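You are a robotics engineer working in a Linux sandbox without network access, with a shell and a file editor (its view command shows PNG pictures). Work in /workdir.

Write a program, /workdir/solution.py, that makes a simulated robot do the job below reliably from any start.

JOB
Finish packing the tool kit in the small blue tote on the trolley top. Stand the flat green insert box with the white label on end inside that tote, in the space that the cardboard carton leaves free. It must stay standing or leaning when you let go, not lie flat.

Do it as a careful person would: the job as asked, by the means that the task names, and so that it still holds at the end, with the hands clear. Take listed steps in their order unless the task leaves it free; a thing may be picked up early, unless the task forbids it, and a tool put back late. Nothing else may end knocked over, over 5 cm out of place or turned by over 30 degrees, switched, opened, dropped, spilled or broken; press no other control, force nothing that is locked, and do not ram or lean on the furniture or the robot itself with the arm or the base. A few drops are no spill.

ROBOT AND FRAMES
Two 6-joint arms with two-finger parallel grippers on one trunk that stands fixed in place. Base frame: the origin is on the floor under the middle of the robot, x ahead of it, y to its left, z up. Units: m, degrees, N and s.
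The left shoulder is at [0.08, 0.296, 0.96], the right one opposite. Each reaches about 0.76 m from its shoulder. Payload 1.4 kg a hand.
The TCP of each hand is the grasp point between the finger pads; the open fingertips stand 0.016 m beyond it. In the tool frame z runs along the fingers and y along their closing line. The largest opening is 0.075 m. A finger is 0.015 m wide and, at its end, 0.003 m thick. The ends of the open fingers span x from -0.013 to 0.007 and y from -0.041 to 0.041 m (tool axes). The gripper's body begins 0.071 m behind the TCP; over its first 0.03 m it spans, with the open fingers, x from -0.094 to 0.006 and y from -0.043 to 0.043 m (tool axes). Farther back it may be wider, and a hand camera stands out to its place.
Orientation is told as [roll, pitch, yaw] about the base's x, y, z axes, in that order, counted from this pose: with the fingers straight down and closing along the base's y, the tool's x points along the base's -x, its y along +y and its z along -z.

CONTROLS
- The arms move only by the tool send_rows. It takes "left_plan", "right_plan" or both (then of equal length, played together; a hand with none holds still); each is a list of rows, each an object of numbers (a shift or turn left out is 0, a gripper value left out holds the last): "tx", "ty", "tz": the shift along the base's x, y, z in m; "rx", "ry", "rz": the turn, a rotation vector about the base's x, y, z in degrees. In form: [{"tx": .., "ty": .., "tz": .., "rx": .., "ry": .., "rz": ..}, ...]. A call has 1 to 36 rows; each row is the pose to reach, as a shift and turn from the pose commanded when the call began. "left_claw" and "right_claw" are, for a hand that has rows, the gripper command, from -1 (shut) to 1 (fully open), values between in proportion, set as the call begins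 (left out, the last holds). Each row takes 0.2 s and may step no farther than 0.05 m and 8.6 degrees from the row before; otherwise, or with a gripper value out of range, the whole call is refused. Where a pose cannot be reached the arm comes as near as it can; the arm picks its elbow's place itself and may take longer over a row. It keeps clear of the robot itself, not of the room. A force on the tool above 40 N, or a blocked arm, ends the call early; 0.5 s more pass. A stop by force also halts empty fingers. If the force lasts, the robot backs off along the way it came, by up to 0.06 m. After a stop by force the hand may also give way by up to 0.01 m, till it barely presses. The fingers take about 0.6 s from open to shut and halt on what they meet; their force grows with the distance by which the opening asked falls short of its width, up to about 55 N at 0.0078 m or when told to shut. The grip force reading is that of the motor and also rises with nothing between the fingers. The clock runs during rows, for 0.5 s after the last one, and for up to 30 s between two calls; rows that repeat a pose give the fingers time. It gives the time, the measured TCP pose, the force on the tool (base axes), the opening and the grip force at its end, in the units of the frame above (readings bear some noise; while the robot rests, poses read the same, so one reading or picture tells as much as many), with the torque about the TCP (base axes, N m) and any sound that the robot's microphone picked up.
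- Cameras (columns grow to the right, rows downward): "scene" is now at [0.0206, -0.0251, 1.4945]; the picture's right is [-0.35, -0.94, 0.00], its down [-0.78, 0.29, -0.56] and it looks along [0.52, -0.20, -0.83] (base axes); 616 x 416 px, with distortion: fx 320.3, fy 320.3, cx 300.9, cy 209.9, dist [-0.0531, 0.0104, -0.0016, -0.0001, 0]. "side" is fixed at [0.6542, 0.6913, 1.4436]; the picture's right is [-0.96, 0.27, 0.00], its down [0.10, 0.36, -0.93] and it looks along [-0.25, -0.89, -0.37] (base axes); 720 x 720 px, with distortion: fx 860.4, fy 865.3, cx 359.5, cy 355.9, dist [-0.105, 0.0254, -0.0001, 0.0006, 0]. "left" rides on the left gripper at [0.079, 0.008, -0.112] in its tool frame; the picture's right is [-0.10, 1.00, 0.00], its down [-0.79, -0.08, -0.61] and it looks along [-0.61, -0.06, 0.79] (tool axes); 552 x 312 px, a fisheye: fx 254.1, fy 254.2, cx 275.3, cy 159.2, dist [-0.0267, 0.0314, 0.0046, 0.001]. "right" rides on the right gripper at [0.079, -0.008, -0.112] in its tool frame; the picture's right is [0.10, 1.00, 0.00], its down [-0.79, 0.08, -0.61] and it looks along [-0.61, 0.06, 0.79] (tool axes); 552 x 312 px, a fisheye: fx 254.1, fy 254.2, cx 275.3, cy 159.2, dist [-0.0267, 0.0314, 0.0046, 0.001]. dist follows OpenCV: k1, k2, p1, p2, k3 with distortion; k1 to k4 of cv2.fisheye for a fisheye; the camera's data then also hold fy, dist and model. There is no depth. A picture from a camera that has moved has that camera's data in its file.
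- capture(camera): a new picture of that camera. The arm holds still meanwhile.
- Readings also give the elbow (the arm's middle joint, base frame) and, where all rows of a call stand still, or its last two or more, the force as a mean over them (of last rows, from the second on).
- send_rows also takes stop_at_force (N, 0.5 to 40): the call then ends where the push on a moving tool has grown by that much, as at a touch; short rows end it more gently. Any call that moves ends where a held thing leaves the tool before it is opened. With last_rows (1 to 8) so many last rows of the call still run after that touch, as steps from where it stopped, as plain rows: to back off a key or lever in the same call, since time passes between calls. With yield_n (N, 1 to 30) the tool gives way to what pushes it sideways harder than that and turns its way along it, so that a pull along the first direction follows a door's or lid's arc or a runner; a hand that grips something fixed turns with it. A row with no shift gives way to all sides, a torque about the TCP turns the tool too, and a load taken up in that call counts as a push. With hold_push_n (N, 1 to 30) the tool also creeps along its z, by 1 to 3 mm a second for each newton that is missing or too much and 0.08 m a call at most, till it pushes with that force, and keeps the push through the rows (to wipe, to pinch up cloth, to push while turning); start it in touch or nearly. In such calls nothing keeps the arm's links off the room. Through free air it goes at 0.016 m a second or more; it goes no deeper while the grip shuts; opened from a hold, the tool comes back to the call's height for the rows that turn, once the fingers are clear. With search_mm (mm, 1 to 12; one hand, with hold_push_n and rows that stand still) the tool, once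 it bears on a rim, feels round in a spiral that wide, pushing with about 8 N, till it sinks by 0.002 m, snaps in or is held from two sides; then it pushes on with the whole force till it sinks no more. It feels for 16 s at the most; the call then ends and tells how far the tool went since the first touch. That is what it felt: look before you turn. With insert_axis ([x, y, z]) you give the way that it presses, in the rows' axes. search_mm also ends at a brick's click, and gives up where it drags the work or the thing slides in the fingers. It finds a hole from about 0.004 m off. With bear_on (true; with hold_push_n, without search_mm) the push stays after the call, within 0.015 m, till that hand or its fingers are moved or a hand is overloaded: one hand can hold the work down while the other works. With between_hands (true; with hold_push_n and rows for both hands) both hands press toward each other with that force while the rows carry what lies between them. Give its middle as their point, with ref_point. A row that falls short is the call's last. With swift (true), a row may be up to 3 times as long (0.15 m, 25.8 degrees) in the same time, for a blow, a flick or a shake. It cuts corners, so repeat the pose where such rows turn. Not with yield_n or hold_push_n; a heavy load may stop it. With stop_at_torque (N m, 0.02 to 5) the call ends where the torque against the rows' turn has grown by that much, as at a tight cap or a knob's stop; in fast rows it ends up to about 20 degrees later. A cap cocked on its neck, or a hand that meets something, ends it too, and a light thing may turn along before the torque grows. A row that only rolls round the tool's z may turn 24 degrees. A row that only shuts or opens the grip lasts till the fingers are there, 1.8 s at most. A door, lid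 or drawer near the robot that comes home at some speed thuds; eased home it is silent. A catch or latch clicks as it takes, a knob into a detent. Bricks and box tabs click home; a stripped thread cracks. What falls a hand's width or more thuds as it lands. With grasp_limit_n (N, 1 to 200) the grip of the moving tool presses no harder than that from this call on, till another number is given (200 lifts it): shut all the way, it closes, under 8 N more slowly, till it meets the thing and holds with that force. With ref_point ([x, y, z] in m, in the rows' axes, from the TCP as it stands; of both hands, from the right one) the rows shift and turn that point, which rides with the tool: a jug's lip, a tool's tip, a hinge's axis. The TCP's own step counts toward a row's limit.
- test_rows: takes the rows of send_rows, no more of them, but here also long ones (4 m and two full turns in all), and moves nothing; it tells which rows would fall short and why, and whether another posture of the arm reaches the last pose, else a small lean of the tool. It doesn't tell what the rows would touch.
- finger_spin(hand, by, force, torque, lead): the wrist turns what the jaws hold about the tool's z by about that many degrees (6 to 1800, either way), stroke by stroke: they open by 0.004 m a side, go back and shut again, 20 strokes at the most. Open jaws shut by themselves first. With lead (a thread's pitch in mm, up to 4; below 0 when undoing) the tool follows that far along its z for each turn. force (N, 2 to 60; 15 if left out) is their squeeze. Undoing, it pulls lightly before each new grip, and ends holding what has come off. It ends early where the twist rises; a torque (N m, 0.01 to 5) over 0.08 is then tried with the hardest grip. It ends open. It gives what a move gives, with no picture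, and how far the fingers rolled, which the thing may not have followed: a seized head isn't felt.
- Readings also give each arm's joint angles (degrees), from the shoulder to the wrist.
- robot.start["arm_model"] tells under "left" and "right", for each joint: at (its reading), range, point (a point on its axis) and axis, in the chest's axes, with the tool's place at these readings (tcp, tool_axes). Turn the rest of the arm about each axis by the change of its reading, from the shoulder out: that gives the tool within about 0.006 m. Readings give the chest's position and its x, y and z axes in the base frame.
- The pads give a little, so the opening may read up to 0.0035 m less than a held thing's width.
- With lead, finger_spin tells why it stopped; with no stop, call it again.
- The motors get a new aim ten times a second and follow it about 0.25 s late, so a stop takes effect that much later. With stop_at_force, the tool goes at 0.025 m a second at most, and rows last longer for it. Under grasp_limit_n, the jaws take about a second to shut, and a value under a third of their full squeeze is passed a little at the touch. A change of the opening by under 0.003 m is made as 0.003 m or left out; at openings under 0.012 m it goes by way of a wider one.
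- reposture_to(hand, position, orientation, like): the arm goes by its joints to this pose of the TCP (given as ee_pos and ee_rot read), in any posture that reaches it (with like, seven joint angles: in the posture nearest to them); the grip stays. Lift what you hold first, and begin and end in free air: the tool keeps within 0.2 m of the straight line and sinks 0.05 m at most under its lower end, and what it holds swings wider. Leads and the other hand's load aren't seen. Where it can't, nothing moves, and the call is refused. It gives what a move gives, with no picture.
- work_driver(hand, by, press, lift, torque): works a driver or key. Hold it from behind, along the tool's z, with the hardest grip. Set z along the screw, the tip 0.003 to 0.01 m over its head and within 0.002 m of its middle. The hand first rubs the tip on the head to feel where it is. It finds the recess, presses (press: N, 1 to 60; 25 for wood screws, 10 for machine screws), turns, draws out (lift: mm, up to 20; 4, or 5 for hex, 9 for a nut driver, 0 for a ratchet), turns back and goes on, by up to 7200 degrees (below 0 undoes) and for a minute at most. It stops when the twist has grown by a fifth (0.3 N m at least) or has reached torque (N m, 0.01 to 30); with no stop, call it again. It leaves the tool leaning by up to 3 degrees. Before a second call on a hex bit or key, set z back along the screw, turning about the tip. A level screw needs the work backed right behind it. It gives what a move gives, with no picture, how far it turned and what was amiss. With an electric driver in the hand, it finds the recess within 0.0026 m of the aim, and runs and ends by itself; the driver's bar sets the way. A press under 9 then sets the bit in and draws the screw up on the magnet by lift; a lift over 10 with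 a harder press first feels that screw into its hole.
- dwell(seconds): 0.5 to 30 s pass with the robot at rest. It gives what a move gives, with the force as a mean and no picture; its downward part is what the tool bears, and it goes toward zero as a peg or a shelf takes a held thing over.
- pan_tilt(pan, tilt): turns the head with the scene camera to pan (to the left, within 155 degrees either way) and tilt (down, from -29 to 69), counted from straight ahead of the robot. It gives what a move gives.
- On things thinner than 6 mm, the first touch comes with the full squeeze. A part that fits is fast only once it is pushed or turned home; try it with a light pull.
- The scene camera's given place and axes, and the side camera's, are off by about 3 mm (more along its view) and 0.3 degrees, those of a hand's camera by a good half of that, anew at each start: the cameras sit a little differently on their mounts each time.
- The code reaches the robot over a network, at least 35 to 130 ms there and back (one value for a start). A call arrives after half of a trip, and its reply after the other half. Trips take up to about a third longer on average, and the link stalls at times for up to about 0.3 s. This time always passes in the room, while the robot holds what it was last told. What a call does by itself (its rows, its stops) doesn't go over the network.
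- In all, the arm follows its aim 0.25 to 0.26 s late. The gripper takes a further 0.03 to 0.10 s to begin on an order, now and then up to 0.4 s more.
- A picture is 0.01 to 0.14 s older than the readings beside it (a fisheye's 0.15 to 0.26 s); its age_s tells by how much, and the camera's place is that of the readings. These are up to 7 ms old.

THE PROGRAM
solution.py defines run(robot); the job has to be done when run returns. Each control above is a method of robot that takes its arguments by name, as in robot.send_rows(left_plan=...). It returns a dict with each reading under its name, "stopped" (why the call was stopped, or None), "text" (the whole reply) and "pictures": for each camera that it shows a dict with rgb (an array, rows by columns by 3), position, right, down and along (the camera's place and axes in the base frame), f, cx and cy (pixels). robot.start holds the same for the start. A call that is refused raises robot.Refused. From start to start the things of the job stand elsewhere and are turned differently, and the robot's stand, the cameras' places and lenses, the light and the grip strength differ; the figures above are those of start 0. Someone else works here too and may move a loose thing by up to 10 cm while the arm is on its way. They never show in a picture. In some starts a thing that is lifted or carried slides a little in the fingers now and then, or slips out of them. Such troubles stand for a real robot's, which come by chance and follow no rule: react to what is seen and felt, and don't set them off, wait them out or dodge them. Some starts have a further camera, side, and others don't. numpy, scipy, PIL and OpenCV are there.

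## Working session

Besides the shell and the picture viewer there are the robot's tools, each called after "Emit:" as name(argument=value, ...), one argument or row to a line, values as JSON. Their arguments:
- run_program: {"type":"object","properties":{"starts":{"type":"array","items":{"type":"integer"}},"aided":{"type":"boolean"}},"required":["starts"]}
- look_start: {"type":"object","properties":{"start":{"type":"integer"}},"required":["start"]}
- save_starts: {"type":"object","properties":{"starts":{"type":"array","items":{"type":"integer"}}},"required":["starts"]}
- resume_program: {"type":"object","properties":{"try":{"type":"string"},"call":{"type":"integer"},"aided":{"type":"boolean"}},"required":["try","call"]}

Start 0 reads:
t: 0.0
left_ee_pos: [0.3, 0.2461, 0.8849]
left_ee_rot: [0.2, -0.4, 0.1]
left_ft_force: [0.0, 0.0, 0.1]
left_ft_torque: [0.0, 0.0, 0.01]
left_gripper_width: 0.0751
left_grasp_force: 0.0
left_joint angles: [10.9, 7.5, 0.0, 118.6, 53.5, 90.2, 11.0]
left_elbow: [0.1139, 0.2901, 1.222]
right_ee_pos: [0.3012, -0.2456, 0.8845]
right_ee_rot: [-0.1, -0.6, 0.0]
right_ft_force: [0.2, 0.3, 0.5]
right_ft_torque: [0.0, 0.01, -0.04]
right_gripper_width: 0.0751
right_grasp_force: 0.1
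right_joint angles: [11.0, 7.6, 0.0, 118.6, 53.2, 90.2, 11.0]
right_elbow: [0.1139, -0.29, 1.2219]
chest position: [0.0, -0.0001, 0.9599]
chest axes: [[1.0, 0.0, 0.0], [0.0, 1.0, 0.0], [0.0, 0.0, 1.0]]
head pan, tilt: [-20.7, 55.9]
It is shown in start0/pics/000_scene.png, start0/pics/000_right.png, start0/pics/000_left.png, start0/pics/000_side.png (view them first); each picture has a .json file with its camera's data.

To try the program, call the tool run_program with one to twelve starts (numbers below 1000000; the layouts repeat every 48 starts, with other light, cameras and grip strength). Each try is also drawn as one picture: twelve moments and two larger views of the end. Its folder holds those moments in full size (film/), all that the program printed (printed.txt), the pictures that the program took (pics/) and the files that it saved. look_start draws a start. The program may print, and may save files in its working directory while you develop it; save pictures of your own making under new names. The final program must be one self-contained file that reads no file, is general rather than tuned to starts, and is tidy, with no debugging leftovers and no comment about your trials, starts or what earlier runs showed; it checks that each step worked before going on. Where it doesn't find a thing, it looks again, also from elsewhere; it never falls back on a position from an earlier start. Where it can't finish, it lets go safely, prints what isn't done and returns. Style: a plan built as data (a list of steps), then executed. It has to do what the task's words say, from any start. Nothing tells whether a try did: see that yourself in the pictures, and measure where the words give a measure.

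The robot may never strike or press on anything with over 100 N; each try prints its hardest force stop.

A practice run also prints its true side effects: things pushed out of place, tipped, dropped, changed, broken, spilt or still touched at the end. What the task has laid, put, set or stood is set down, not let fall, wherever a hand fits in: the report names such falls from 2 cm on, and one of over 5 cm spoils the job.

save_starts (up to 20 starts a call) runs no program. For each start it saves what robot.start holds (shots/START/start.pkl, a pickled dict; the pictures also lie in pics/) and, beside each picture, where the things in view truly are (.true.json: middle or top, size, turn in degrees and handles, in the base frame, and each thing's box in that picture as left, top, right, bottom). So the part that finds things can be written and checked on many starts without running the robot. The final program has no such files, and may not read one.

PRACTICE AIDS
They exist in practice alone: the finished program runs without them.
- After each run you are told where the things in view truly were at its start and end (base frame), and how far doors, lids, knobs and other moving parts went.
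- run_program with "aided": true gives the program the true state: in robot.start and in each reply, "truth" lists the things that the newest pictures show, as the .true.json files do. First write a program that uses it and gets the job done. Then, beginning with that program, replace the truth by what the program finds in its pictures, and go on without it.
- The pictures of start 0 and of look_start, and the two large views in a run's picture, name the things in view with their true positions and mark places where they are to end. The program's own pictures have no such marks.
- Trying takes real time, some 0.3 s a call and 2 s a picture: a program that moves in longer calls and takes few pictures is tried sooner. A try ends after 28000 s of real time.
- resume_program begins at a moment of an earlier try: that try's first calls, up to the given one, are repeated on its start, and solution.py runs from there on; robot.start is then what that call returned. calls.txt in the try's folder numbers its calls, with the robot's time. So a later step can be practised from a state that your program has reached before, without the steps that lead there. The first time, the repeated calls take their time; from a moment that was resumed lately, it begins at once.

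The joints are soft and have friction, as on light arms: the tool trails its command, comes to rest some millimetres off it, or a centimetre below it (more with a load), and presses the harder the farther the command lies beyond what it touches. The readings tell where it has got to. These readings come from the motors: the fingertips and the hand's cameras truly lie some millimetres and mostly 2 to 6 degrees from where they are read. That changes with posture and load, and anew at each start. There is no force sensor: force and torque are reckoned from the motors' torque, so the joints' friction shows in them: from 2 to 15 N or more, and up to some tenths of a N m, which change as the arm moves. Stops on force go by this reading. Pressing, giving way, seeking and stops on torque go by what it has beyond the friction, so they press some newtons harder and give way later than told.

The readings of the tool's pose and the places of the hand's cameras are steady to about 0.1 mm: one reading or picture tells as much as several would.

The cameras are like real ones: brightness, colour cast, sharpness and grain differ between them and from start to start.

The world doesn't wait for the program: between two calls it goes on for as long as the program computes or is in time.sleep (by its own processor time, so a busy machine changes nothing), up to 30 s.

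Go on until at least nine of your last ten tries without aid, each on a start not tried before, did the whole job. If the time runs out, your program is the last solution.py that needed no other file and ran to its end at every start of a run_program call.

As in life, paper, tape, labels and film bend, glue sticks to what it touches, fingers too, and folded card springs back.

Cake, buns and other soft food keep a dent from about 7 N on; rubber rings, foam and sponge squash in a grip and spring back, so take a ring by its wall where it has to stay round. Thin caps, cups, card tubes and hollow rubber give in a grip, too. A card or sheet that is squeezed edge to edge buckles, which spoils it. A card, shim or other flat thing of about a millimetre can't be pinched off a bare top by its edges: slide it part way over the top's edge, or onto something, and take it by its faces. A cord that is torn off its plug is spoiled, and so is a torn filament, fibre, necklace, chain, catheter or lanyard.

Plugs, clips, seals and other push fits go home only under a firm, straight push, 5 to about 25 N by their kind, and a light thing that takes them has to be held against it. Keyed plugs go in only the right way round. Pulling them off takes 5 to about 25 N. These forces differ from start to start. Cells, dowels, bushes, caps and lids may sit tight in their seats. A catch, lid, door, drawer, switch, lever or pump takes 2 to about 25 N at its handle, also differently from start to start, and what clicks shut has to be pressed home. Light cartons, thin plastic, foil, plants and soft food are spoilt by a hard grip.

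```bash
cd /workdir; ls -laR . | head -50; cat start0/pics/*.json; nproc; free -g; python3 -V; python3 -c "import cv2, numpy, scipy; print(cv2.__version__, numpy.__version__, scipy.__version__)"
```

```text
.:
total 16
drwxr-xr-x  4 agent agent 4096 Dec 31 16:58 .
drwxr-xr-x 22 root  root  4096 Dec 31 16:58 ..
drwxr-xr-x  2 agent agent 4096 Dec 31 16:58 pics
drwxr-xr-x  3 agent agent 4096 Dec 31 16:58 start0

./pics:
total 8
drwxr-xr-x 2 agent agent 4096 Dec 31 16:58 .
drwxr-xr-x 4 agent agent 4096 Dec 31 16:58 ..

./start0:
total 12
drwxr-xr-x 3 agent agent 4096 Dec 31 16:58 .
drwxr-xr-x 4 agent agent 4096 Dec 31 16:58 ..
drwxr-xr-x 2 agent agent 4096 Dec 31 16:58 pics

./start0/pics:
total 1404
drwxr-xr-x 2 agent agent   4096 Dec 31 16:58 .
drwxr-xr-x 3 agent agent   4096 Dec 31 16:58 ..
-rw-r--r-- 1 agent agent    270 Jan  1  1970 000_left.json
-rw-r--r-- 1 agent agent 237875 Jan  1  1970 000_left.png
-rw-r--r-- 1 agent agent    275 Jan  1  1970 000_right.json
-rw-r--r-- 1 agent agent 255266 Jan  1  1970 000_right.png
-rw-r--r-- 1 agent agent    278 Jan  1  1970 000_scene.json
-rw-r--r-- 1 agent agent 335892 Jan  1  1970 000_scene.png
-rw-r--r-- 1 agent agent    275 Jan  1  1970 000_side.json
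-rw-r--r-- 1 agent agent 572365 Jan  1  1970 000_side.png
{"position": [0.2201, 0.2536, 0.9964], "right": [0.097, 0.9953, 0.002], "down": [0.7829, -0.0775, 0.6173], "along": [0.6146, -0.0583, -0.7867], "f": 254.1, "cx": 275.3, "cy": 159.2, "fy": 254.2, "dist": [-0.0267, 0.0314, 0.0046, 0.001], "model": "fisheye", "age_s": 0.2}{"position": [0.2208, -0.2526, 0.9965], "right": [-0.0963, 0.9953, -0.0047], "down": [0.7805, 0.0785, 0.6202], "along": [0.6177, 0.0561, -0.7844], "f": 254.1, "cx": 275.3, "cy": 159.2, "fy": 254.2, "dist": [-0.0267, 0.0314, 0.0046, 0.001], "model": "fisheye", "age_s": 0.225}{"position": [0.0206, -0.0251, 1.4945], "right": [-0.3532, -0.9356, 0.0], "down": [-0.775, 0.2926, -0.5602], "along": [0.5241, -0.1978, -0.8284], "f": 320.3, "cx": 300.9, "cy": 209.9, "fy": 320.3, "dist": [-0.0531, 0.0104, -0.0016, -0.0001, 0], "model": "radial", "age_s": 0.12}{"position": [0.6542, 0.6913, 1.4436], "right": [-0.9619, 0.2732, 0.0], "down": [0.1009, 0.3551, -0.9294], "along": [-0.2539, -0.894, -0.3692], "f": 860.4, "cx": 359.5, "cy": 355.9, "fy": 865.3, "dist": [-0.105, 0.0254, -0.0001, 0.0006, 0], "model": "radial", "age_s": 0.126}2
               total        used        free      shared  buff/cache   available
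Mem:               3           0           3           0           0           3
Swap:              0           0           0
Python 3.13.15
4.12.0 2.3.5 1.16.1
```

View /workdir/start0/pics/000_scene.png

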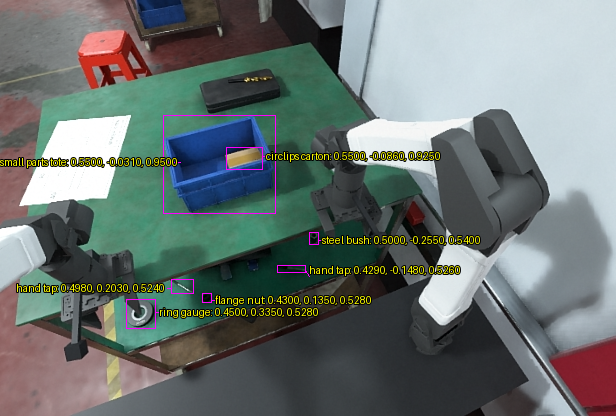

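View /workdir/start0/pics/000_side.png

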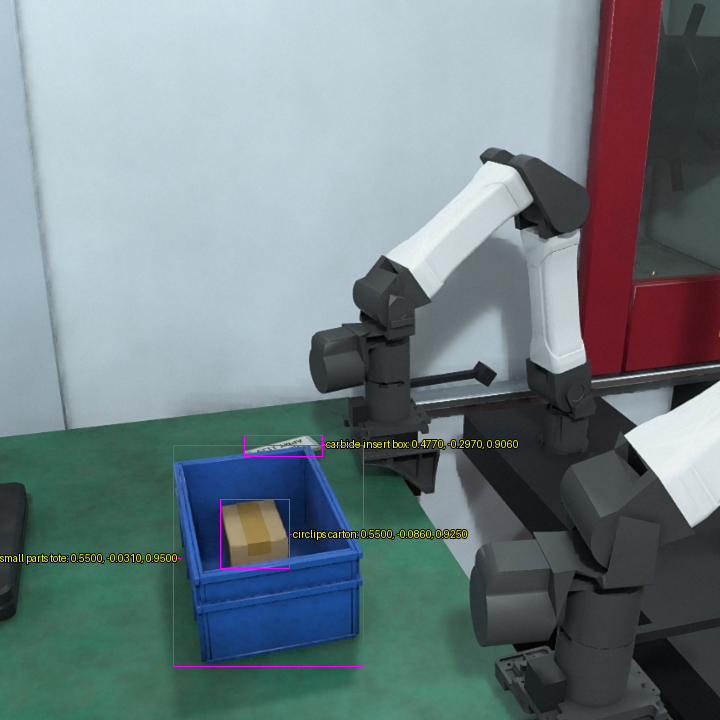

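View /workdir/start0/pics/000_right.png

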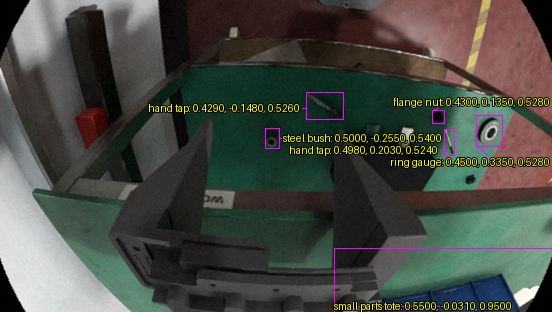

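View /workdir/start0/pics/000_left.png

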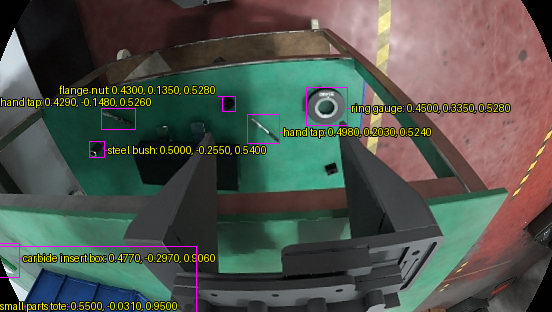

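Emit:
save_starts(
  starts=[0,1,2,3,4,5,6,7,8,9,10,11,12,13,14,15,16,17,18,19],
)

```text
shots/0: start.pkl, pics/000_scene.true.json, pics/000_right.true.json, pics/000_left.true.json, pics/000_side.true.json
shots/1: start.pkl, pics/000_scene.true.json, pics/000_right.true.json, pics/000_left.true.json, pics/000_side.true.json
shots/2: start.pkl, pics/000_scene.true.json, pics/000_right.true.json, pics/000_left.true.json, pics/000_side.true.json
shots/3: start.pkl, pics/000_scene.true.json, pics/000_right.true.json, pics/000_left.true.json, pics/000_side.true.json
shots/4: start.pkl, pics/000_scene.true.json, pics/000_right.true.json, pics/000_left.true.json, pics/000_side.true.json
shots/5: start.pkl, pics/000_scene.true.json, pics/000_right.true.json, pics/000_left.true.json, pics/000_side.true.json
shots/6: start.pkl, pics/000_scene.true.json, pics/000_right.true.json, pics/000_left.true.json, pics/000_side.true.json
shots/7: start.pkl, pics/000_scene.true.json, pics/000_right.true.json, pics/000_left.true.json, pics/000_side.true.json
shots/8: start.pkl, pics/000_scene.true.json, pics/000_right.true.json, pics/000_left.true.json, pics/000_side.true.json
shots/9: start.pkl, pics/000_scene.true.json, pics/000_right.true.json, pics/000_left.true.json, pics/000_side.true.json
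shots/10: start.pkl, pics/000_scene.true.json, pics/000_right.true.json, pics/000_left.true.json, pics/000_side.true.json
shots/11: start.pkl, pics/000_scene.true.json, pics/000_right.true.json, pics/000_left.true.json, pics/000_side.true.json
shots/12: start.pkl, pics/000_scene.true.json, pics/000_right.true.json, pics/000_left.true.json, pics/000_side.true.json
shots/13: start.pkl, pics/000_scene.true.json, pics/000_right.true.json, pics/000_left.true.json, pics/000_side.true.json
shots/14: start.pkl, pics/000_scene.true.json, pics/000_right.true.json, pics/000_left.true.json, pics/000_side.true.json
shots/15: start.pkl, pics/000_scene.true.json, pics/000_right.true.json, pics/000_left.true.json, pics/000_side.true.json
shots/16: start.pkl, pics/000_scene.true.json, pics/000_right.true.json, pics/000_left.true.json, pics/000_side.true.json
shots/17: start.pkl, pics/000_scene.true.json, pics/000_right.true.json, pics/000_left.true.json, pics/000_side.true.json
shots/18: start.pkl, pics/000_scene.true.json, pics/000_right.true.json, pics/000_left.true.json, pics/000_side.true.json
shots/19: start.pkl, pics/000_scene.true.json, pics/000_right.true.json, pics/000_left.true.json, pics/000_side.true.json
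```

```bash
cd /workdir; ls shots/0 shots/0/pics; cat shots/0/pics/000_side.true.json; echo; cat shots/0/pics/000_scene.true.json; echo; python3 -c "
import pickle
s=pickle.load(open('shots/0/start.pkl','rb'))
for k,v in s.items():
    if k=='pictures':
        for c,p in v.items(): print(c,{a:(b if a!='rgb' else b.shape) for a,b in p.items()})
    else: print(k,':',v)
"
```

```text
shots/0:
pics
start.pkl

shots/0/pics:
000_left.json
000_left.png
000_left.true.json
000_right.json
000_right.png
000_right.true.json
000_scene.json
000_scene.png
000_scene.true.json
000_side.json
000_side.png
000_side.true.json
{"time_s": 0.0, "things": [{"name": "carbide insert box", "centre": [0.477, -0.297, 0.906], "size": [0.096, 0.04, 0.013], "yaw": 14.0, "tilt": 0, "foot_top_z": [0.9, 0.913], "box": [244, 435, 322, 456]}, {"name": "small parts tote", "centre": [0.55, -0.031, 0.95], "size": [0.2, 0.14, 0.1], "yaw": -90.0, "tilt": 0, "foot_top_z": [0.9, 1.0], "box": [173, 445, 363, 666]}, {"name": "circlips carton", "centre": [0.55, -0.086, 0.925], "size": [0.08, 0.06, 0.04], "yaw": -90.0, "tilt": 0, "foot_top_z": [0.905, 0.945], "box": [220, 499, 289, 568]}, {"name": "hand tap", "centre": [0.429, -0.148, 0.526], "size": [0.092, 0.012, 0.013], "yaw": 60.0, "tilt": 0, "foot_top_z": [0.52, 0.532]}, {"name": "flange nut", "centre": [0.43, 0.135, 0.528], "size": [0.027, 0.027, 0.016], "yaw": -90.0, "tilt": 0, "foot_top_z": [0.52, 0.536]}, {"name": "ring gauge", "centre": [0.45, 0.335, 0.528], "size": [0.08, 0.08, 0.016], "yaw": -90.0, "tilt": 0, "foot_top_z": [0.52, 0.536]}, {"name": "steel bush", "centre": [0.5, -0.255, 0.54], "size": [0.029, 0.029, 0.04], "yaw": -90.0, "tilt": 0, "foot_top_z": [0.52, 0.56]}, {"name": "hand tap", "centre": [0.498, 0.203, 0.524], "size": [0.092, 0.008, 0.008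], "yaw": 40.0, "tilt": 0, "foot_top_z": [0.52, 0.528]}]}
{"time_s": 0.0, "things": [{"name": "carbide insert box", "centre": [0.477, -0.297, 0.906], "size": [0.096, 0.04, 0.013], "yaw": 14.0, "tilt": 0, "foot_top_z": [0.9, 0.913]}, {"name": "small parts tote", "centre": [0.55, -0.031, 0.95], "size": [0.2, 0.14, 0.1], "yaw": -90.0, "tilt": 0, "foot_top_z": [0.9, 1.0], "box": [163, 115, 275, 213]}, {"name": "circlips carton", "centre": [0.55, -0.086, 0.925], "size": [0.08, 0.06, 0.04], "yaw": -90.0, "tilt": 0, "foot_top_z": [0.905, 0.945], "box": [226, 147, 262, 169]}, {"name": "hand tap", "centre": [0.429, -0.148, 0.526], "size": [0.092, 0.012, 0.013], "yaw": 60.0, "tilt": 0, "foot_top_z": [0.52, 0.532], "box": [277, 265, 305, 272]}, {"name": "flange nut", "centre": [0.43, 0.135, 0.528], "size": [0.027, 0.027, 0.016], "yaw": -90.0, "tilt": 0, "foot_top_z": [0.52, 0.536], "box": [202, 293, 211, 302]}, {"name": "ring gauge", "centre": [0.45, 0.335, 0.528], "size": [0.08, 0.08, 0.016], "yaw": -90.0, "tilt": 0, "foot_top_z": [0.52, 0.536], "box": [126, 299, 155, 328]}, {"name": "steel bush", "centre": [0.5, -0.255, 0.54], "size": [0.029, 0.029, 0.04], "yaw": -90.0, "tilt": 0, "foot_top_z": [0.52, 0.56], "box": [309, 232, 318, 244]}, {"name": "hand tap", "centre": [0.498, 0.203, 0.524], "size": [0.092, 0.008, 0.008], "yaw": 40.0, "tilt": 0, "foot_top_z": [0.52, 0.528], "box": [171, 279, 193, 293]}]}
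stopped : None
text : t: 0.0
left_ee_pos: [0.3, 0.2461, 0.8849]
left_ee_rot: [0.2, -0.4, 0.1]
left_ft_force: [0.0, 0.0, 0.1]
left_ft_torque: [0.0, 0.0, 0.01]
left_gripper_width: 0.0751
left_grasp_force: 0.0
left_joint angles: [10.9, 7.5, 0.0, 118.6, 53.5, 90.2, 11.0]
left_elbow: [0.1139, 0.2901, 1.222]
right_ee_pos: [0.3012, -0.2456, 0.8845]
right_ee_rot: [-0.1, -0.6, 0.0]
right_ft_force: [0.2, 0.3, 0.5]
right_ft_torque: [0.0, 0.01, -0.04]
right_gripper_width: 0.0751
right_grasp_force: 0.1
right_joint angles: [11.0, 7.6, 0.0, 118.6, 53.2, 90.2, 11.0]
right_elbow: [0.1139, -0.29, 1.2219]
chest position: [0.0, -0.0001, 0.9599]
chest axes: [[1.0, 0.0, 0.0], [0.0, 1.0, 0.0], [0.0, 0.0, 1.0]]
head pan, tilt: [-20.7, 55.9]
t : 0.0
left_ee_pos : [0.3, 0.2461, 0.8849]
left_ee_rot : [0.2, -0.4, 0.1]
left_ft_force : [0.0, 0.0, 0.1]
left_ft_torque : [0.0, 0.0, 0.01]
left_gripper_width : 0.0751
left_grasp_force : 0.0
left_joint angles : [10.9, 7.5, 0.0, 118.6, 53.5, 90.2, 11.0]
left_elbow : [0.1139, 0.2901, 1.222]
right_ee_pos : [0.3012, -0.2456, 0.8845]
right_ee_rot : [-0.1, -0.6, 0.0]
right_ft_force : [0.2, 0.3, 0.5]
right_ft_torque : [0.0, 0.01, -0.04]
right_gripper_width : 0.0751
right_grasp_force : 0.1
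right_joint angles : [11.0, 7.6, 0.0, 118.6, 53.2, 90.2, 11.0]
right_elbow : [0.1139, -0.29, 1.2219]
chest position : [0.0, -0.0001, 0.9599]
chest axes : [[1.0, 0.0, 0.0], [0.0, 1.0, 0.0], [0.0, 0.0, 1.0]]
head pan, tilt : [-20.7, 55.9]
scene {'position': array([ 0.0206, -0.0251,  1.4945]), 'right': array([-0.3532, -0.9356,  0.    ]), 'down': array([-0.775 ,  0.2926, -0.5602]), 'along': array([ 0.5241, -0.1978, -0.8284]), 'f': 320.3, 'cx': 300.9, 'cy': 209.9, 'fy': 320.3, 'dist': array([-0.0531,  0.0104, -0.0016, -0.0001,  0.    ]), 'model': 'radial', 'age_s': 0.12, 'rgb': (416, 616, 3)}
right {'position': array([ 0.2208, -0.2526,  0.9965]), 'right': array([-0.0963,  0.9953, -0.0047]), 'down': array([0.7805, 0.0785, 0.6202]), 'along': array([ 0.6177,  0.0561, -0.7844]), 'f': 254.1, 'cx': 275.3, 'cy': 159.2, 'fy': 254.2, 'dist': array([-0.0267,  0.0314,  0.0046,  0.001 ]), 'model': 'fisheye', 'age_s': 0.225, 'rgb': (312, 552, 3)}
left {'position': array([0.2201, 0.2536, 0.9964]), 'right': array([0.097 , 0.9953, 0.002 ]), 'down': array([ 0.7829, -0.0775,  0.6173]), 'along': array([ 0.6146, -0.0583, -0.7867]), 'f': 254.1, 'cx': 275.3, 'cy': 159.2, 'fy': 254.2, 'dist': array([-0.0267,  0.0314,  0.0046,  0.001 ]), 'model': 'fisheye', 'age_s': 0.2, 'rgb': (312, 552, 3)}
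side {'position': array([0.6542, 0.6913, 1.4436]), 'right': array([-0.9619,  0.2732,  0.    ]), 'down': array([ 0.1009,  0.3551, -0.9294]), 'along': array([-0.2539, -0.894 , -0.3692]), 'f': 860.4, 'cx': 359.5, 'cy': 355.9, 'fy': 865.3, 'dist': array([-1.05e-01,  2.54e-02, -1.00e-04,  6.00e-04,  0.00e+00]), 'model': 'radial', 'age_s': 0.126, 'rgb': (720, 720, 3)}
arm_model : {'left': {'at': [10.89, 7.54, 0.0, 118.65, 53.48, 90.23, 11.0], 'range': [[-148.0, 173.0], [-88.0, 118.0], [0.0, 0.0], [2.0, 175.0], [-88.0, 88.0], [2.0, 178.0], [-118.0, 118.0]], 'point': [[0.06, 0.3, -0.0409], [0.0796, 0.2962, 0.0], [0.0796, 0.2962, 0.0], [0.1136, 0.2897, 0.2617], [0.3426, 0.2456, 0.1655], [0.3818, 0.2381, 0.0917], [0.3433, 0.2456, 0.0562]], 'axis': [[0.0, 0.0, -1.0], [0.189, 0.982, 0.0], [0.0, 0.0, 0.0], [0.189, 0.982, 0.0], [0.189, 0.982, 0.0], [0.982, -0.189, 0.0059], [-0.0066, -0.0028, 1.0]], 'slides': [False, False, False, False, False, False, False], 'tcp': [0.3001, 0.2459, -0.0751], 'tool_axes': [[-1.0, -0.0019, -0.0066], [-0.0019, 1.0, 0.0028], [0.0066, 0.0028, -1.0]]}, 'right': {'at': [10.97, 7.58, 0.0, 118.65, 53.18, 90.24, 10.96], 'range': [[-148.0, 173.0], [-88.0, 118.0], [0.0, 0.0], [2.0, 175.0], [-88.0, 88.0], [2.0, 178.0], [-118.0, 118.0]], 'point': [[0.06, -0.3, -0.0409], [0.0796, -0.2962, 0.0], [0.0796, -0.2962, 0.0], [0.1138, -0.2895, 0.2617], [0.3427, -0.2452, 0.1653], [0.3822, -0.2376, 0.0917], [0.3438, -0.2451, 0.056]], 'axis': [[0.0, 0.0, 1.0], [-0.1903, 0.9817, 0.0], [0.0, 0.0, 0.0], [-0.1903, 0.9817, 0.0], [-0.1903, 0.9817, 0.0], [-0.9817, -0.1903, -0.0103], [0.0109, -0.0022, -0.9999]], 'slides': [False, False, False, False, False, False, False], 'tcp': [0.3012, -0.2454, -0.0755], 'tool_axes': [[-0.9999, -0.0002, -0.0109], [-0.0002, 1.0, -0.0022], [0.0109, -0.0022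, -0.9999]]}}
```

```bash
cd /workdir; cat > lst.py <<'E'
import json,pickle,glob,os,sys
import numpy as np
for d in sorted(glob.glob('shots/*'),key=lambda s:int(s.split('/')[1])):
    s=pickle.load(open(d+'/start.pkl','rb'))
    th={}
    for f in glob.glob(d+'/pics/*.true.json'):
        for t in json.load(open(f))['things']:
            if t['centre'][2]>0.7: th[t['name']]=t
    print(d,list(s['pictures']),'head',s['head pan, tilt'],'L',s['left_ee_pos'],'R',s['right_ee_pos'],s['chest position'])
    for n,t in th.items(): print('    ',n,t['centre'],t['size'],t['yaw'],t['tilt'],t['foot_top_z'])
E
python3 lst.py
```

```text
shots/0 ['scene', 'right', 'left', 'side'] head [-20.7, 55.9] L [0.3, 0.2461, 0.8849] R [0.3012, -0.2456, 0.8845] [0.0, -0.0001, 0.9599]
     carbide insert box [0.477, -0.297, 0.906] [0.096, 0.04, 0.013] 14.0 0 [0.9, 0.913]
     small parts tote [0.55, -0.031, 0.95] [0.2, 0.14, 0.1] -90.0 0 [0.9, 1.0]
     circlips carton [0.55, -0.086, 0.925] [0.08, 0.06, 0.04] -90.0 0 [0.905, 0.945]
shots/1 ['scene', 'right', 'left', 'side'] head [-16.2, 42.8] L [0.3116, 0.3019, 1.0327] R [0.2364, -0.4633, 1.0346] [-0.0001, -0.0, 0.9602]
     carbide insert box [0.607, -0.263, 0.906] [0.096, 0.04, 0.013] 176.0 0 [0.9, 0.913]
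     small parts tote [0.5, -0.081, 0.95] [0.2, 0.14, 0.1] -90.0 0 [0.9, 1.0]Traceback (most recent call last):
  File "/workdir/lst.py", line 10, in <module>
    for n,t in th.items(): print('    ',n,t['centre'],t['size'],t['yaw'],t['tilt'],t['foot_top_z'])
                                                      ~^^^^^^^^
KeyError: 'size'
```

```bash
cd /workdir; cat > mont.py <<'E'
import sys,cv2,numpy as np
out=sys.argv[1]; cols=int(sys.argv[2]); sc=float(sys.argv[3]); fs=sys.argv[4:]
ims=[]
for f in fs:
    im=cv2.imread(f)
    if im is None: continue
    im=cv2.resize(im,None,fx=sc,fy=sc,interpolation=cv2.INTER_AREA if sc<1 else cv2.INTER_CUBIC)
    cv2.putText(im,f[-34:],(3,12),0,0.4,(0,255,255),1)
    ims.append(im)
h=max(i.shape[0] for i in ims); w=max(i.shape[1] for i in ims)
rows=(len(ims)+cols-1)//cols
M=np.zeros((rows*h,cols*w,3),np.uint8)
for k,i in enumerate(ims): M[k//cols*h:k//cols*h+i.shape[0],k%cols*w:k%cols*w+i.shape[1]]=i
cv2.imwrite(out,M)
E
python3 mont.py pics/m1.png 3 1 $(for i in 0 1 2 3 4 5 6 7 8; do echo shots/$i/pics/000_scene.png; done); python3 mont.py pics/m2.png 3 1 $(for i in 9 10 11 12 13 14 15 16 17; do echo shots/$i/pics/000_scene.png; done)
```

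```text
(no output)
```

View /workdir/pics/m1.png

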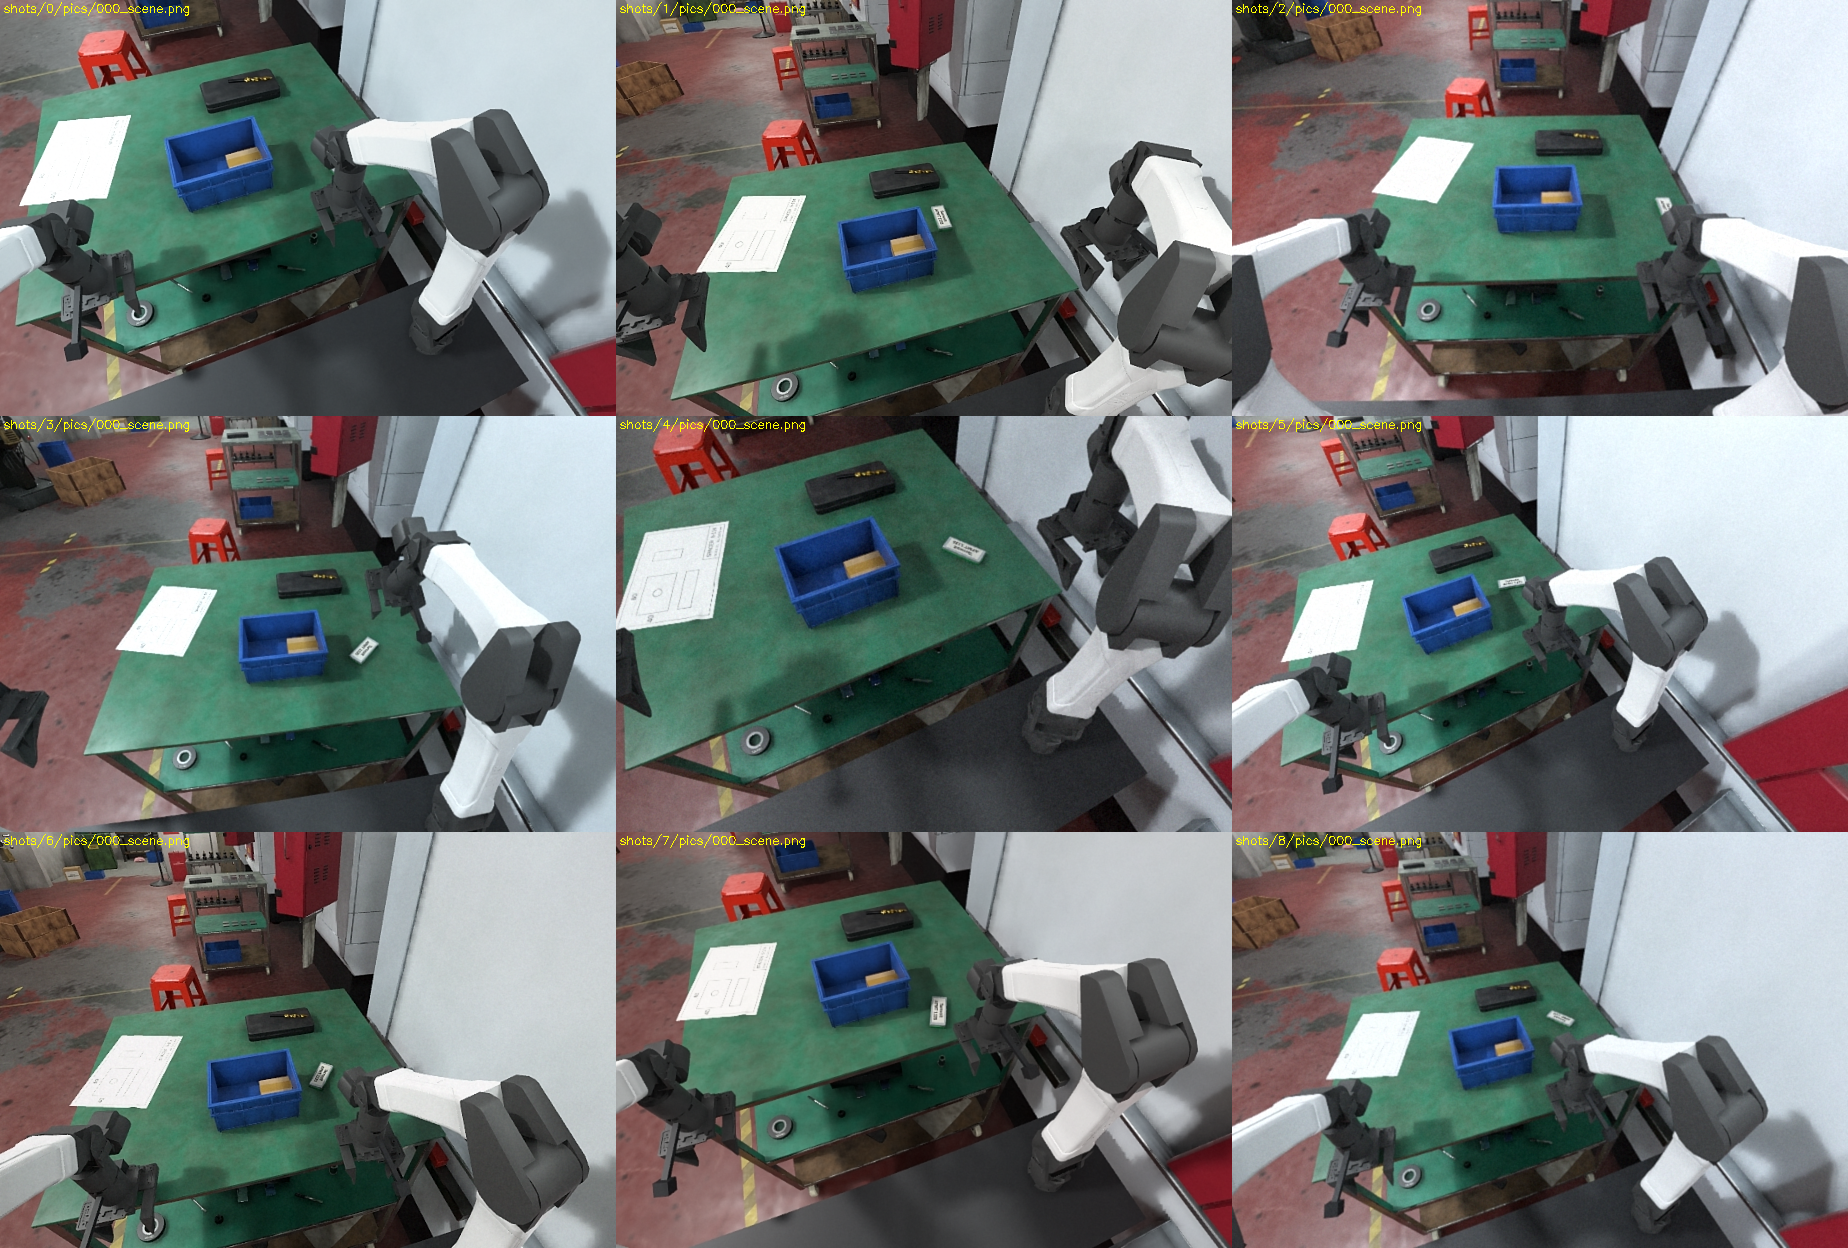

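View /workdir/pics/m2.png

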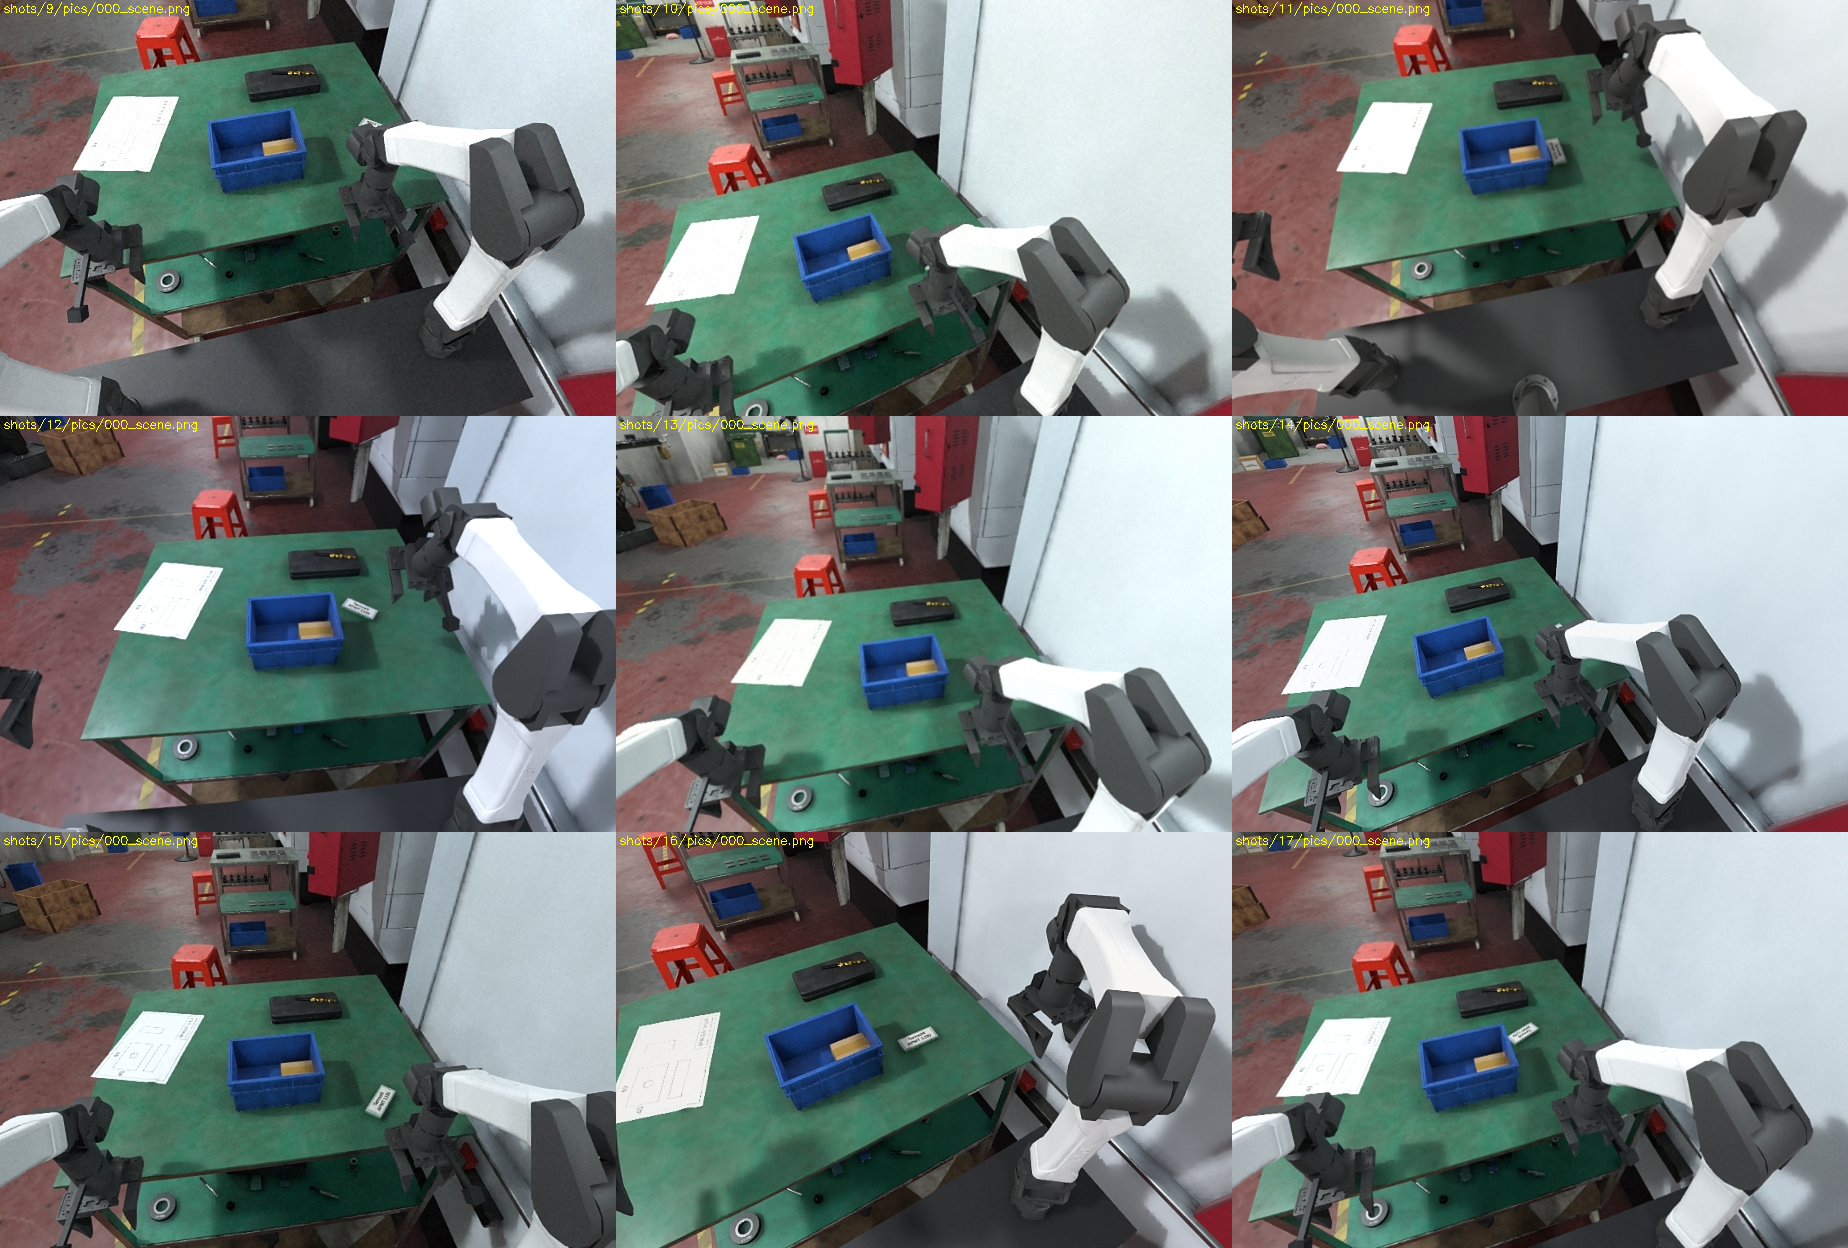

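```bash
cd /workdir; cat > lst.py <<'E'
import json,pickle,glob,os,sys
import numpy as np
for d in sorted(glob.glob('shots/*'),key=lambda s:int(s.split('/')[1])):
    s=pickle.load(open(d+'/start.pkl','rb'))
    th={}
    for f in glob.glob(d+'/pics/*.true.json'):
        for t in json.load(open(f))['things']:
            if t.get('centre',[0,0,1])[2]>0.7: th[t['name']]=t
    print(d,'side' in s['pictures'],'head',s['head pan, tilt'],'L',s['left_ee_pos'],'R',s['right_ee_pos'],s['right_ee_rot'])
    for n,t in th.items(): print('    ',n,*[(v) for k,v in t.items() if k not in('name','box')])
E
python3 lst.py
```

```text
shots/0 True head [-20.7, 55.9] L [0.3, 0.2461, 0.8849] R [0.3012, -0.2456, 0.8845] [-0.1, -0.6, 0.0]
     carbide insert box [0.477, -0.297, 0.906] [0.096, 0.04, 0.013] 14.0 0 [0.9, 0.913]
     small parts tote [0.55, -0.031, 0.95] [0.2, 0.14, 0.1] -90.0 0 [0.9, 1.0]
     circlips carton [0.55, -0.086, 0.925] [0.08, 0.06, 0.04] -90.0 0 [0.905, 0.945]
shots/1 True head [-16.2, 42.8] L [0.3116, 0.3019, 1.0327] R [0.2364, -0.4633, 1.0346] [-0.6, 0.2, -0.3]
     carbide insert box [0.607, -0.263, 0.906] [0.096, 0.04, 0.013] 176.0 0 [0.9, 0.913]
     small parts tote [0.5, -0.081, 0.95] [0.2, 0.14, 0.1] -90.0 0 [0.9, 1.0]
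     drawing [0.712, 0.26, 0.9] [[0.882, 0.324, 0.9], [0.595, 0.4, 0.899], [0.542, 0.197, 0.9], [0.829, 0.121, 0.901]] 0.904 [[0.542, 0.197, 0.9], [0.829, 0.121, 0.901], [0.882, 0.324, 0.9], [0.595, 0.4, 0.899]] 1.0
     circlips carton [0.5, -0.136, 0.925] [0.08, 0.06, 0.04] -90.0 0 [0.905, 0.945]
shots/2 True head [-2.2, 46.5] L [0.3068, 0.3029, 0.8848] R [0.3029, -0.3025, 0.8843] [-0.3, 0.6, 0.0]
     carbide insert box [0.585, -0.386, 0.906] [0.096, 0.04, 0.013] 178.0 0 [0.9, 0.913]
     small parts tote [0.6, -0.031, 0.95] [0.2, 0.14, 0.1] -90.0 0 [0.9, 1.0]
     circlips carton [0.6, -0.086, 0.925] [0.08, 0.06, 0.04] -90.0 0 [0.905, 0.945]
shots/3 True head [-8.3, 46.0] L [0.2367, 0.463, 1.0344] R [0.4958, -0.302, 1.0348] [-0.5, -28.5, 0.1]
     carbide insert box [0.488, -0.259, 0.906] [0.096, 0.04, 0.013] 130.0 0 [0.9, 0.913]
     small parts tote [0.5, -0.031, 0.95] [0.2, 0.14, 0.1] -90.0 0 [0.9, 1.0]
     circlips carton [0.5, -0.086, 0.925] [0.08, 0.06, 0.04] -90.0 0 [0.905, 0.945]
     twist drill [0.806, -0.185, 0.94] [0.13, 0.01, 0.01] -104.0 0 [0.935, 0.945]
     gauge case [0.8, -0.15, 0.917] [0.22, 0.11, 0.035] -90.0 0 [0.9, 0.935]
shots/4 True head [-24.7, 58.4] L [0.306, 0.2976, 1.0327] R [0.2386, -0.4615, 1.034] [0.1, -0.5, -0.2]
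     carbide insert box [0.48, -0.365, 0.906] [0.096, 0.04, 0.013] 34.0 0 [0.9, 0.913]
     small parts tote [0.5, -0.081, 0.95] [0.2, 0.14, 0.1] -90.0 0 [0.9, 1.0]
     drawing [0.712, 0.26, 0.9] [[0.882, 0.324, 0.9], [0.595, 0.4, 0.899], [0.542, 0.197, 0.9], [0.829, 0.121, 0.901]] 0.904 [[0.542, 0.197, 0.9], [0.829, 0.121, 0.901], [0.882, 0.324, 0.9], [0.595, 0.4, 0.899]] 1.0
     circlips carton [0.5, -0.136, 0.925] [0.08, 0.06, 0.04] -90.0 0 [0.905, 0.945]
shots/5 True head [-26.8, 52.6] L [0.299, 0.2445, 0.8849] R [0.3003, -0.2462, 0.8841] [-0.3, -0.3, -0.1]
     carbide insert box [0.626, -0.259, 0.906] [0.096, 0.04, 0.013] -104.0 0 [0.9, 0.913]
     small parts tote [0.55, -0.031, 0.95] [0.2, 0.14, 0.1] -90.0 0 [0.9, 1.0]
     circlips carton [0.55, -0.086, 0.925] [0.08, 0.06, 0.04] -90.0 0 [0.905, 0.945]
shots/6 True head [-13.8, 39.4] L [0.2997, 0.2455, 0.8849] R [0.3, -0.2455, 0.8843] [-0.2, -0.3, 0.2]
     carbide insert box [0.593, -0.221, 0.906] [0.096, 0.04, 0.013] 143.0 0 [0.9, 0.913]
     small parts tote [0.55, -0.031, 0.95] [0.2, 0.14, 0.1] -90.0 0 [0.9, 1.0]
     circlips carton [0.55, -0.086, 0.925] [0.08, 0.06, 0.04] -90.0 0 [0.905, 0.945]
shots/7 True head [-19.9, 54.6] L [0.3063, 0.3024, 0.8843] R [0.3055, -0.3006, 0.8841] [0.3, 0.0, 0.0]
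     carbide insert box [0.482, -0.243, 0.906] [0.096, 0.04, 0.013] 155.0 0 [0.9, 0.913]
     small parts tote [0.6, -0.081, 0.95] [0.2, 0.14, 0.1] -90.0 0 [0.9, 1.0]
     circlips carton [0.6, -0.136, 0.925] [0.08, 0.06, 0.04] -90.0 0 [0.905, 0.945]
shots/8 True head [-18.9, 45.5] L [0.3013, 0.2476, 0.885] R [0.297, -0.2453, 0.8843] [0.0, 0.5, 0.0]
     carbide insert box [0.666, -0.35, 0.906] [0.096, 0.04, 0.013] 37.0 0 [0.9, 0.913]
     small parts tote [0.55, -0.081, 0.95] [0.2, 0.14, 0.1] -90.0 0 [0.9, 1.0]
     circlips carton [0.55, -0.136, 0.925] [0.08, 0.06, 0.04] -90.0 0 [0.905, 0.945]
shots/9 True head [-12.6, 57.4] L [0.305, 0.2997, 0.8874] R [0.3017, -0.2453, 0.8844] [-0.1, -0.7, 0.0]
     carbide insert box [0.6, -0.366, 0.906] [0.096, 0.04, 0.013] 48.0 0 [0.9, 0.913]
     small parts tote [0.55, -0.031, 0.95] [0.2, 0.14, 0.1] -90.0 0 [0.9, 1.0]
     circlips carton [0.55, -0.086, 0.925] [0.08, 0.06, 0.04] -90.0 0 [0.905, 0.945]
shots/10 True head [-25.4, 40.3] L [0.2996, 0.2456, 0.8843] R [0.2993, -0.2462, 0.8841] [-0.3, -0.2, 0.1]
     carbide insert box [0.46, -0.315, 0.906] [0.096, 0.04, 0.013] -62.0 0 [0.9, 0.913]
     small parts tote [0.55, -0.081, 0.95] [0.2, 0.14, 0.1] -90.0 0 [0.9, 1.0]
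     circlips carton [0.55, -0.136, 0.925] [0.08, 0.06, 0.04] -90.0 0 [0.905, 0.945]
shots/11 True head [-11.7, 59.7] L [0.2375, 0.4623, 1.0346] R [0.4918, -0.2992, 1.0323] [0.3, -27.3, 0.4]
     carbide insert box [0.528, -0.18, 0.906] [0.096, 0.04, 0.013] -178.0 0 [0.9, 0.913]
     small parts tote [0.5, -0.031, 0.95] [0.2, 0.14, 0.1] -90.0 0 [0.9, 1.0]
     circlips carton [0.5, -0.086, 0.925] [0.08, 0.06, 0.04] -90.0 0 [0.905, 0.945]
     twist drill [0.806, -0.185, 0.94] [0.13, 0.01, 0.01] -104.0 0 [0.935, 0.945]
     gauge case [0.8, -0.15, 0.917] [0.22, 0.11, 0.035] -90.0 0 [0.9, 0.935]
shots/12 True head [-5.4, 48.8] L [0.2381, 0.4618, 1.0338] R [0.4968, -0.2973, 1.0373] [0.2, -29.0, 0.5]
     carbide insert box [0.597, -0.222, 0.906] [0.096, 0.04, 0.013] -129.0 0 [0.9, 0.913]
     small parts tote [0.5, -0.031, 0.95] [0.2, 0.14, 0.1] -90.0 0 [0.9, 1.0]
     circlips carton [0.5, -0.086, 0.925] [0.08, 0.06, 0.04] -90.0 0 [0.905, 0.945]
     twist drill [0.806, -0.185, 0.94] [0.13, 0.01, 0.01] -104.0 0 [0.935, 0.945]
     gauge case [0.8, -0.15, 0.917] [0.22, 0.11, 0.035] -90.0 0 [0.9, 0.935]
shots/13 True head [-11.5, 39.1] L [0.302, 0.301, 0.8874] R [0.3, -0.2458, 0.8844] [-0.2, -0.4, 0.0]
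     carbide insert box [0.499, -0.389, 0.906] [0.096, 0.04, 0.013] -121.0 0 [0.9, 0.913]
     small parts tote [0.55, -0.081, 0.95] [0.2, 0.14, 0.1] -90.0 0 [0.9, 1.0]
     circlips carton [0.55, -0.136, 0.925] [0.08, 0.06, 0.04] -90.0 0 [0.905, 0.945]
shots/14 True head [-22.5, 43.6] L [0.3002, 0.246, 0.8852] R [0.301, -0.2437, 0.8844] [0.5, -0.5, -0.2]
     carbide insert box [0.549, -0.353, 0.906] [0.096, 0.04, 0.013] 14.0 0 [0.9, 0.913]
     small parts tote [0.55, -0.031, 0.95] [0.2, 0.14, 0.1] -90.0 0 [0.9, 1.0]
     circlips carton [0.55, -0.086, 0.925] [0.08, 0.06, 0.04] -90.0 0 [0.905, 0.945]
shots/15 True head [-8.6, 40.6] L [0.3079, 0.2991, 0.8855] R [0.3063, -0.3003, 0.8847] [-0.4, -0.2, 0.6]
     carbide insert box [0.504, -0.27, 0.906] [0.096, 0.04, 0.013] -42.0 0 [0.9, 0.913]
     small parts tote [0.6, -0.031, 0.95] [0.2, 0.14, 0.1] -90.0 0 [0.9, 1.0]
     circlips carton [0.6, -0.086, 0.925] [0.08, 0.06, 0.04] -90.0 0 [0.905, 0.945]
shots/16 True head [-29.3, 49.4] L [0.3062, 0.3013, 1.0328] R [0.237, -0.4626, 1.0341] [-0.3, 0.1, -0.2]
     carbide insert box [0.473, -0.294, 0.906] [0.096, 0.04, 0.013] -90.0 0 [0.9, 0.913]
     small parts tote [0.5, -0.081, 0.95] [0.2, 0.14, 0.1] -90.0 0 [0.9, 1.0]
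     drawing [0.712, 0.26, 0.9] [[0.882, 0.324, 0.9], [0.595, 0.4, 0.899], [0.542, 0.197, 0.9], [0.829, 0.121, 0.901]] 0.904 [[0.542, 0.197, 0.9], [0.829, 0.121, 0.901], [0.882, 0.324, 0.9], [0.595, 0.4, 0.899]] 1.0
     circlips carton [0.5, -0.136, 0.925] [0.08, 0.06, 0.04] -90.0 0 [0.905, 0.945]
shots/17 True head [-18.0, 44.2] L [0.3036, 0.2467, 0.8866] R [0.2987, -0.2462, 0.8843] [-0.3, -0.1, -0.1]
     carbide insert box [0.668, -0.201, 0.906] [0.096, 0.04, 0.013] 115.0 0 [0.9, 0.913]
     small parts tote [0.55, -0.031, 0.95] [0.2, 0.14, 0.1] -90.0 0 [0.9, 1.0]
     circlips carton [0.55, -0.086, 0.925] [0.08, 0.06, 0.04] -90.0 0 [0.905, 0.945]
shots/18 True head [-21.8, 39.9] L [0.2998, 0.2438, 0.8845] R [0.2995, -0.2443, 0.8843] [0.4, -0.1, 0.0]
     carbide insert box [0.467, -0.277, 0.906] [0.096, 0.04, 0.013] 131.0 0 [0.9, 0.913]
     small parts tote [0.55, -0.081, 0.95] [0.2, 0.14, 0.1] -90.0 0 [0.9, 1.0]
     circlips carton [0.55, -0.136, 0.925] [0.08, 0.06, 0.04] -90.0 0 [0.905, 0.945]
shots/19 True head [-15.6, 47.5] L [0.3065, 0.3023, 0.8848] R [0.3065, -0.3025, 0.8844] [-0.4, -0.3, 0.0]
     carbide insert box [0.575, -0.402, 0.906] [0.096, 0.04, 0.013] 131.0 0 [0.9, 0.913]
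     small parts tote [0.6, -0.081, 0.95] [0.2, 0.14, 0.1] -90.0 0 [0.9, 1.0]
     circlips carton [0.6, -0.136, 0.925] [0.08, 0.06, 0.04] -90.0 0 [0.905, 0.945]
```

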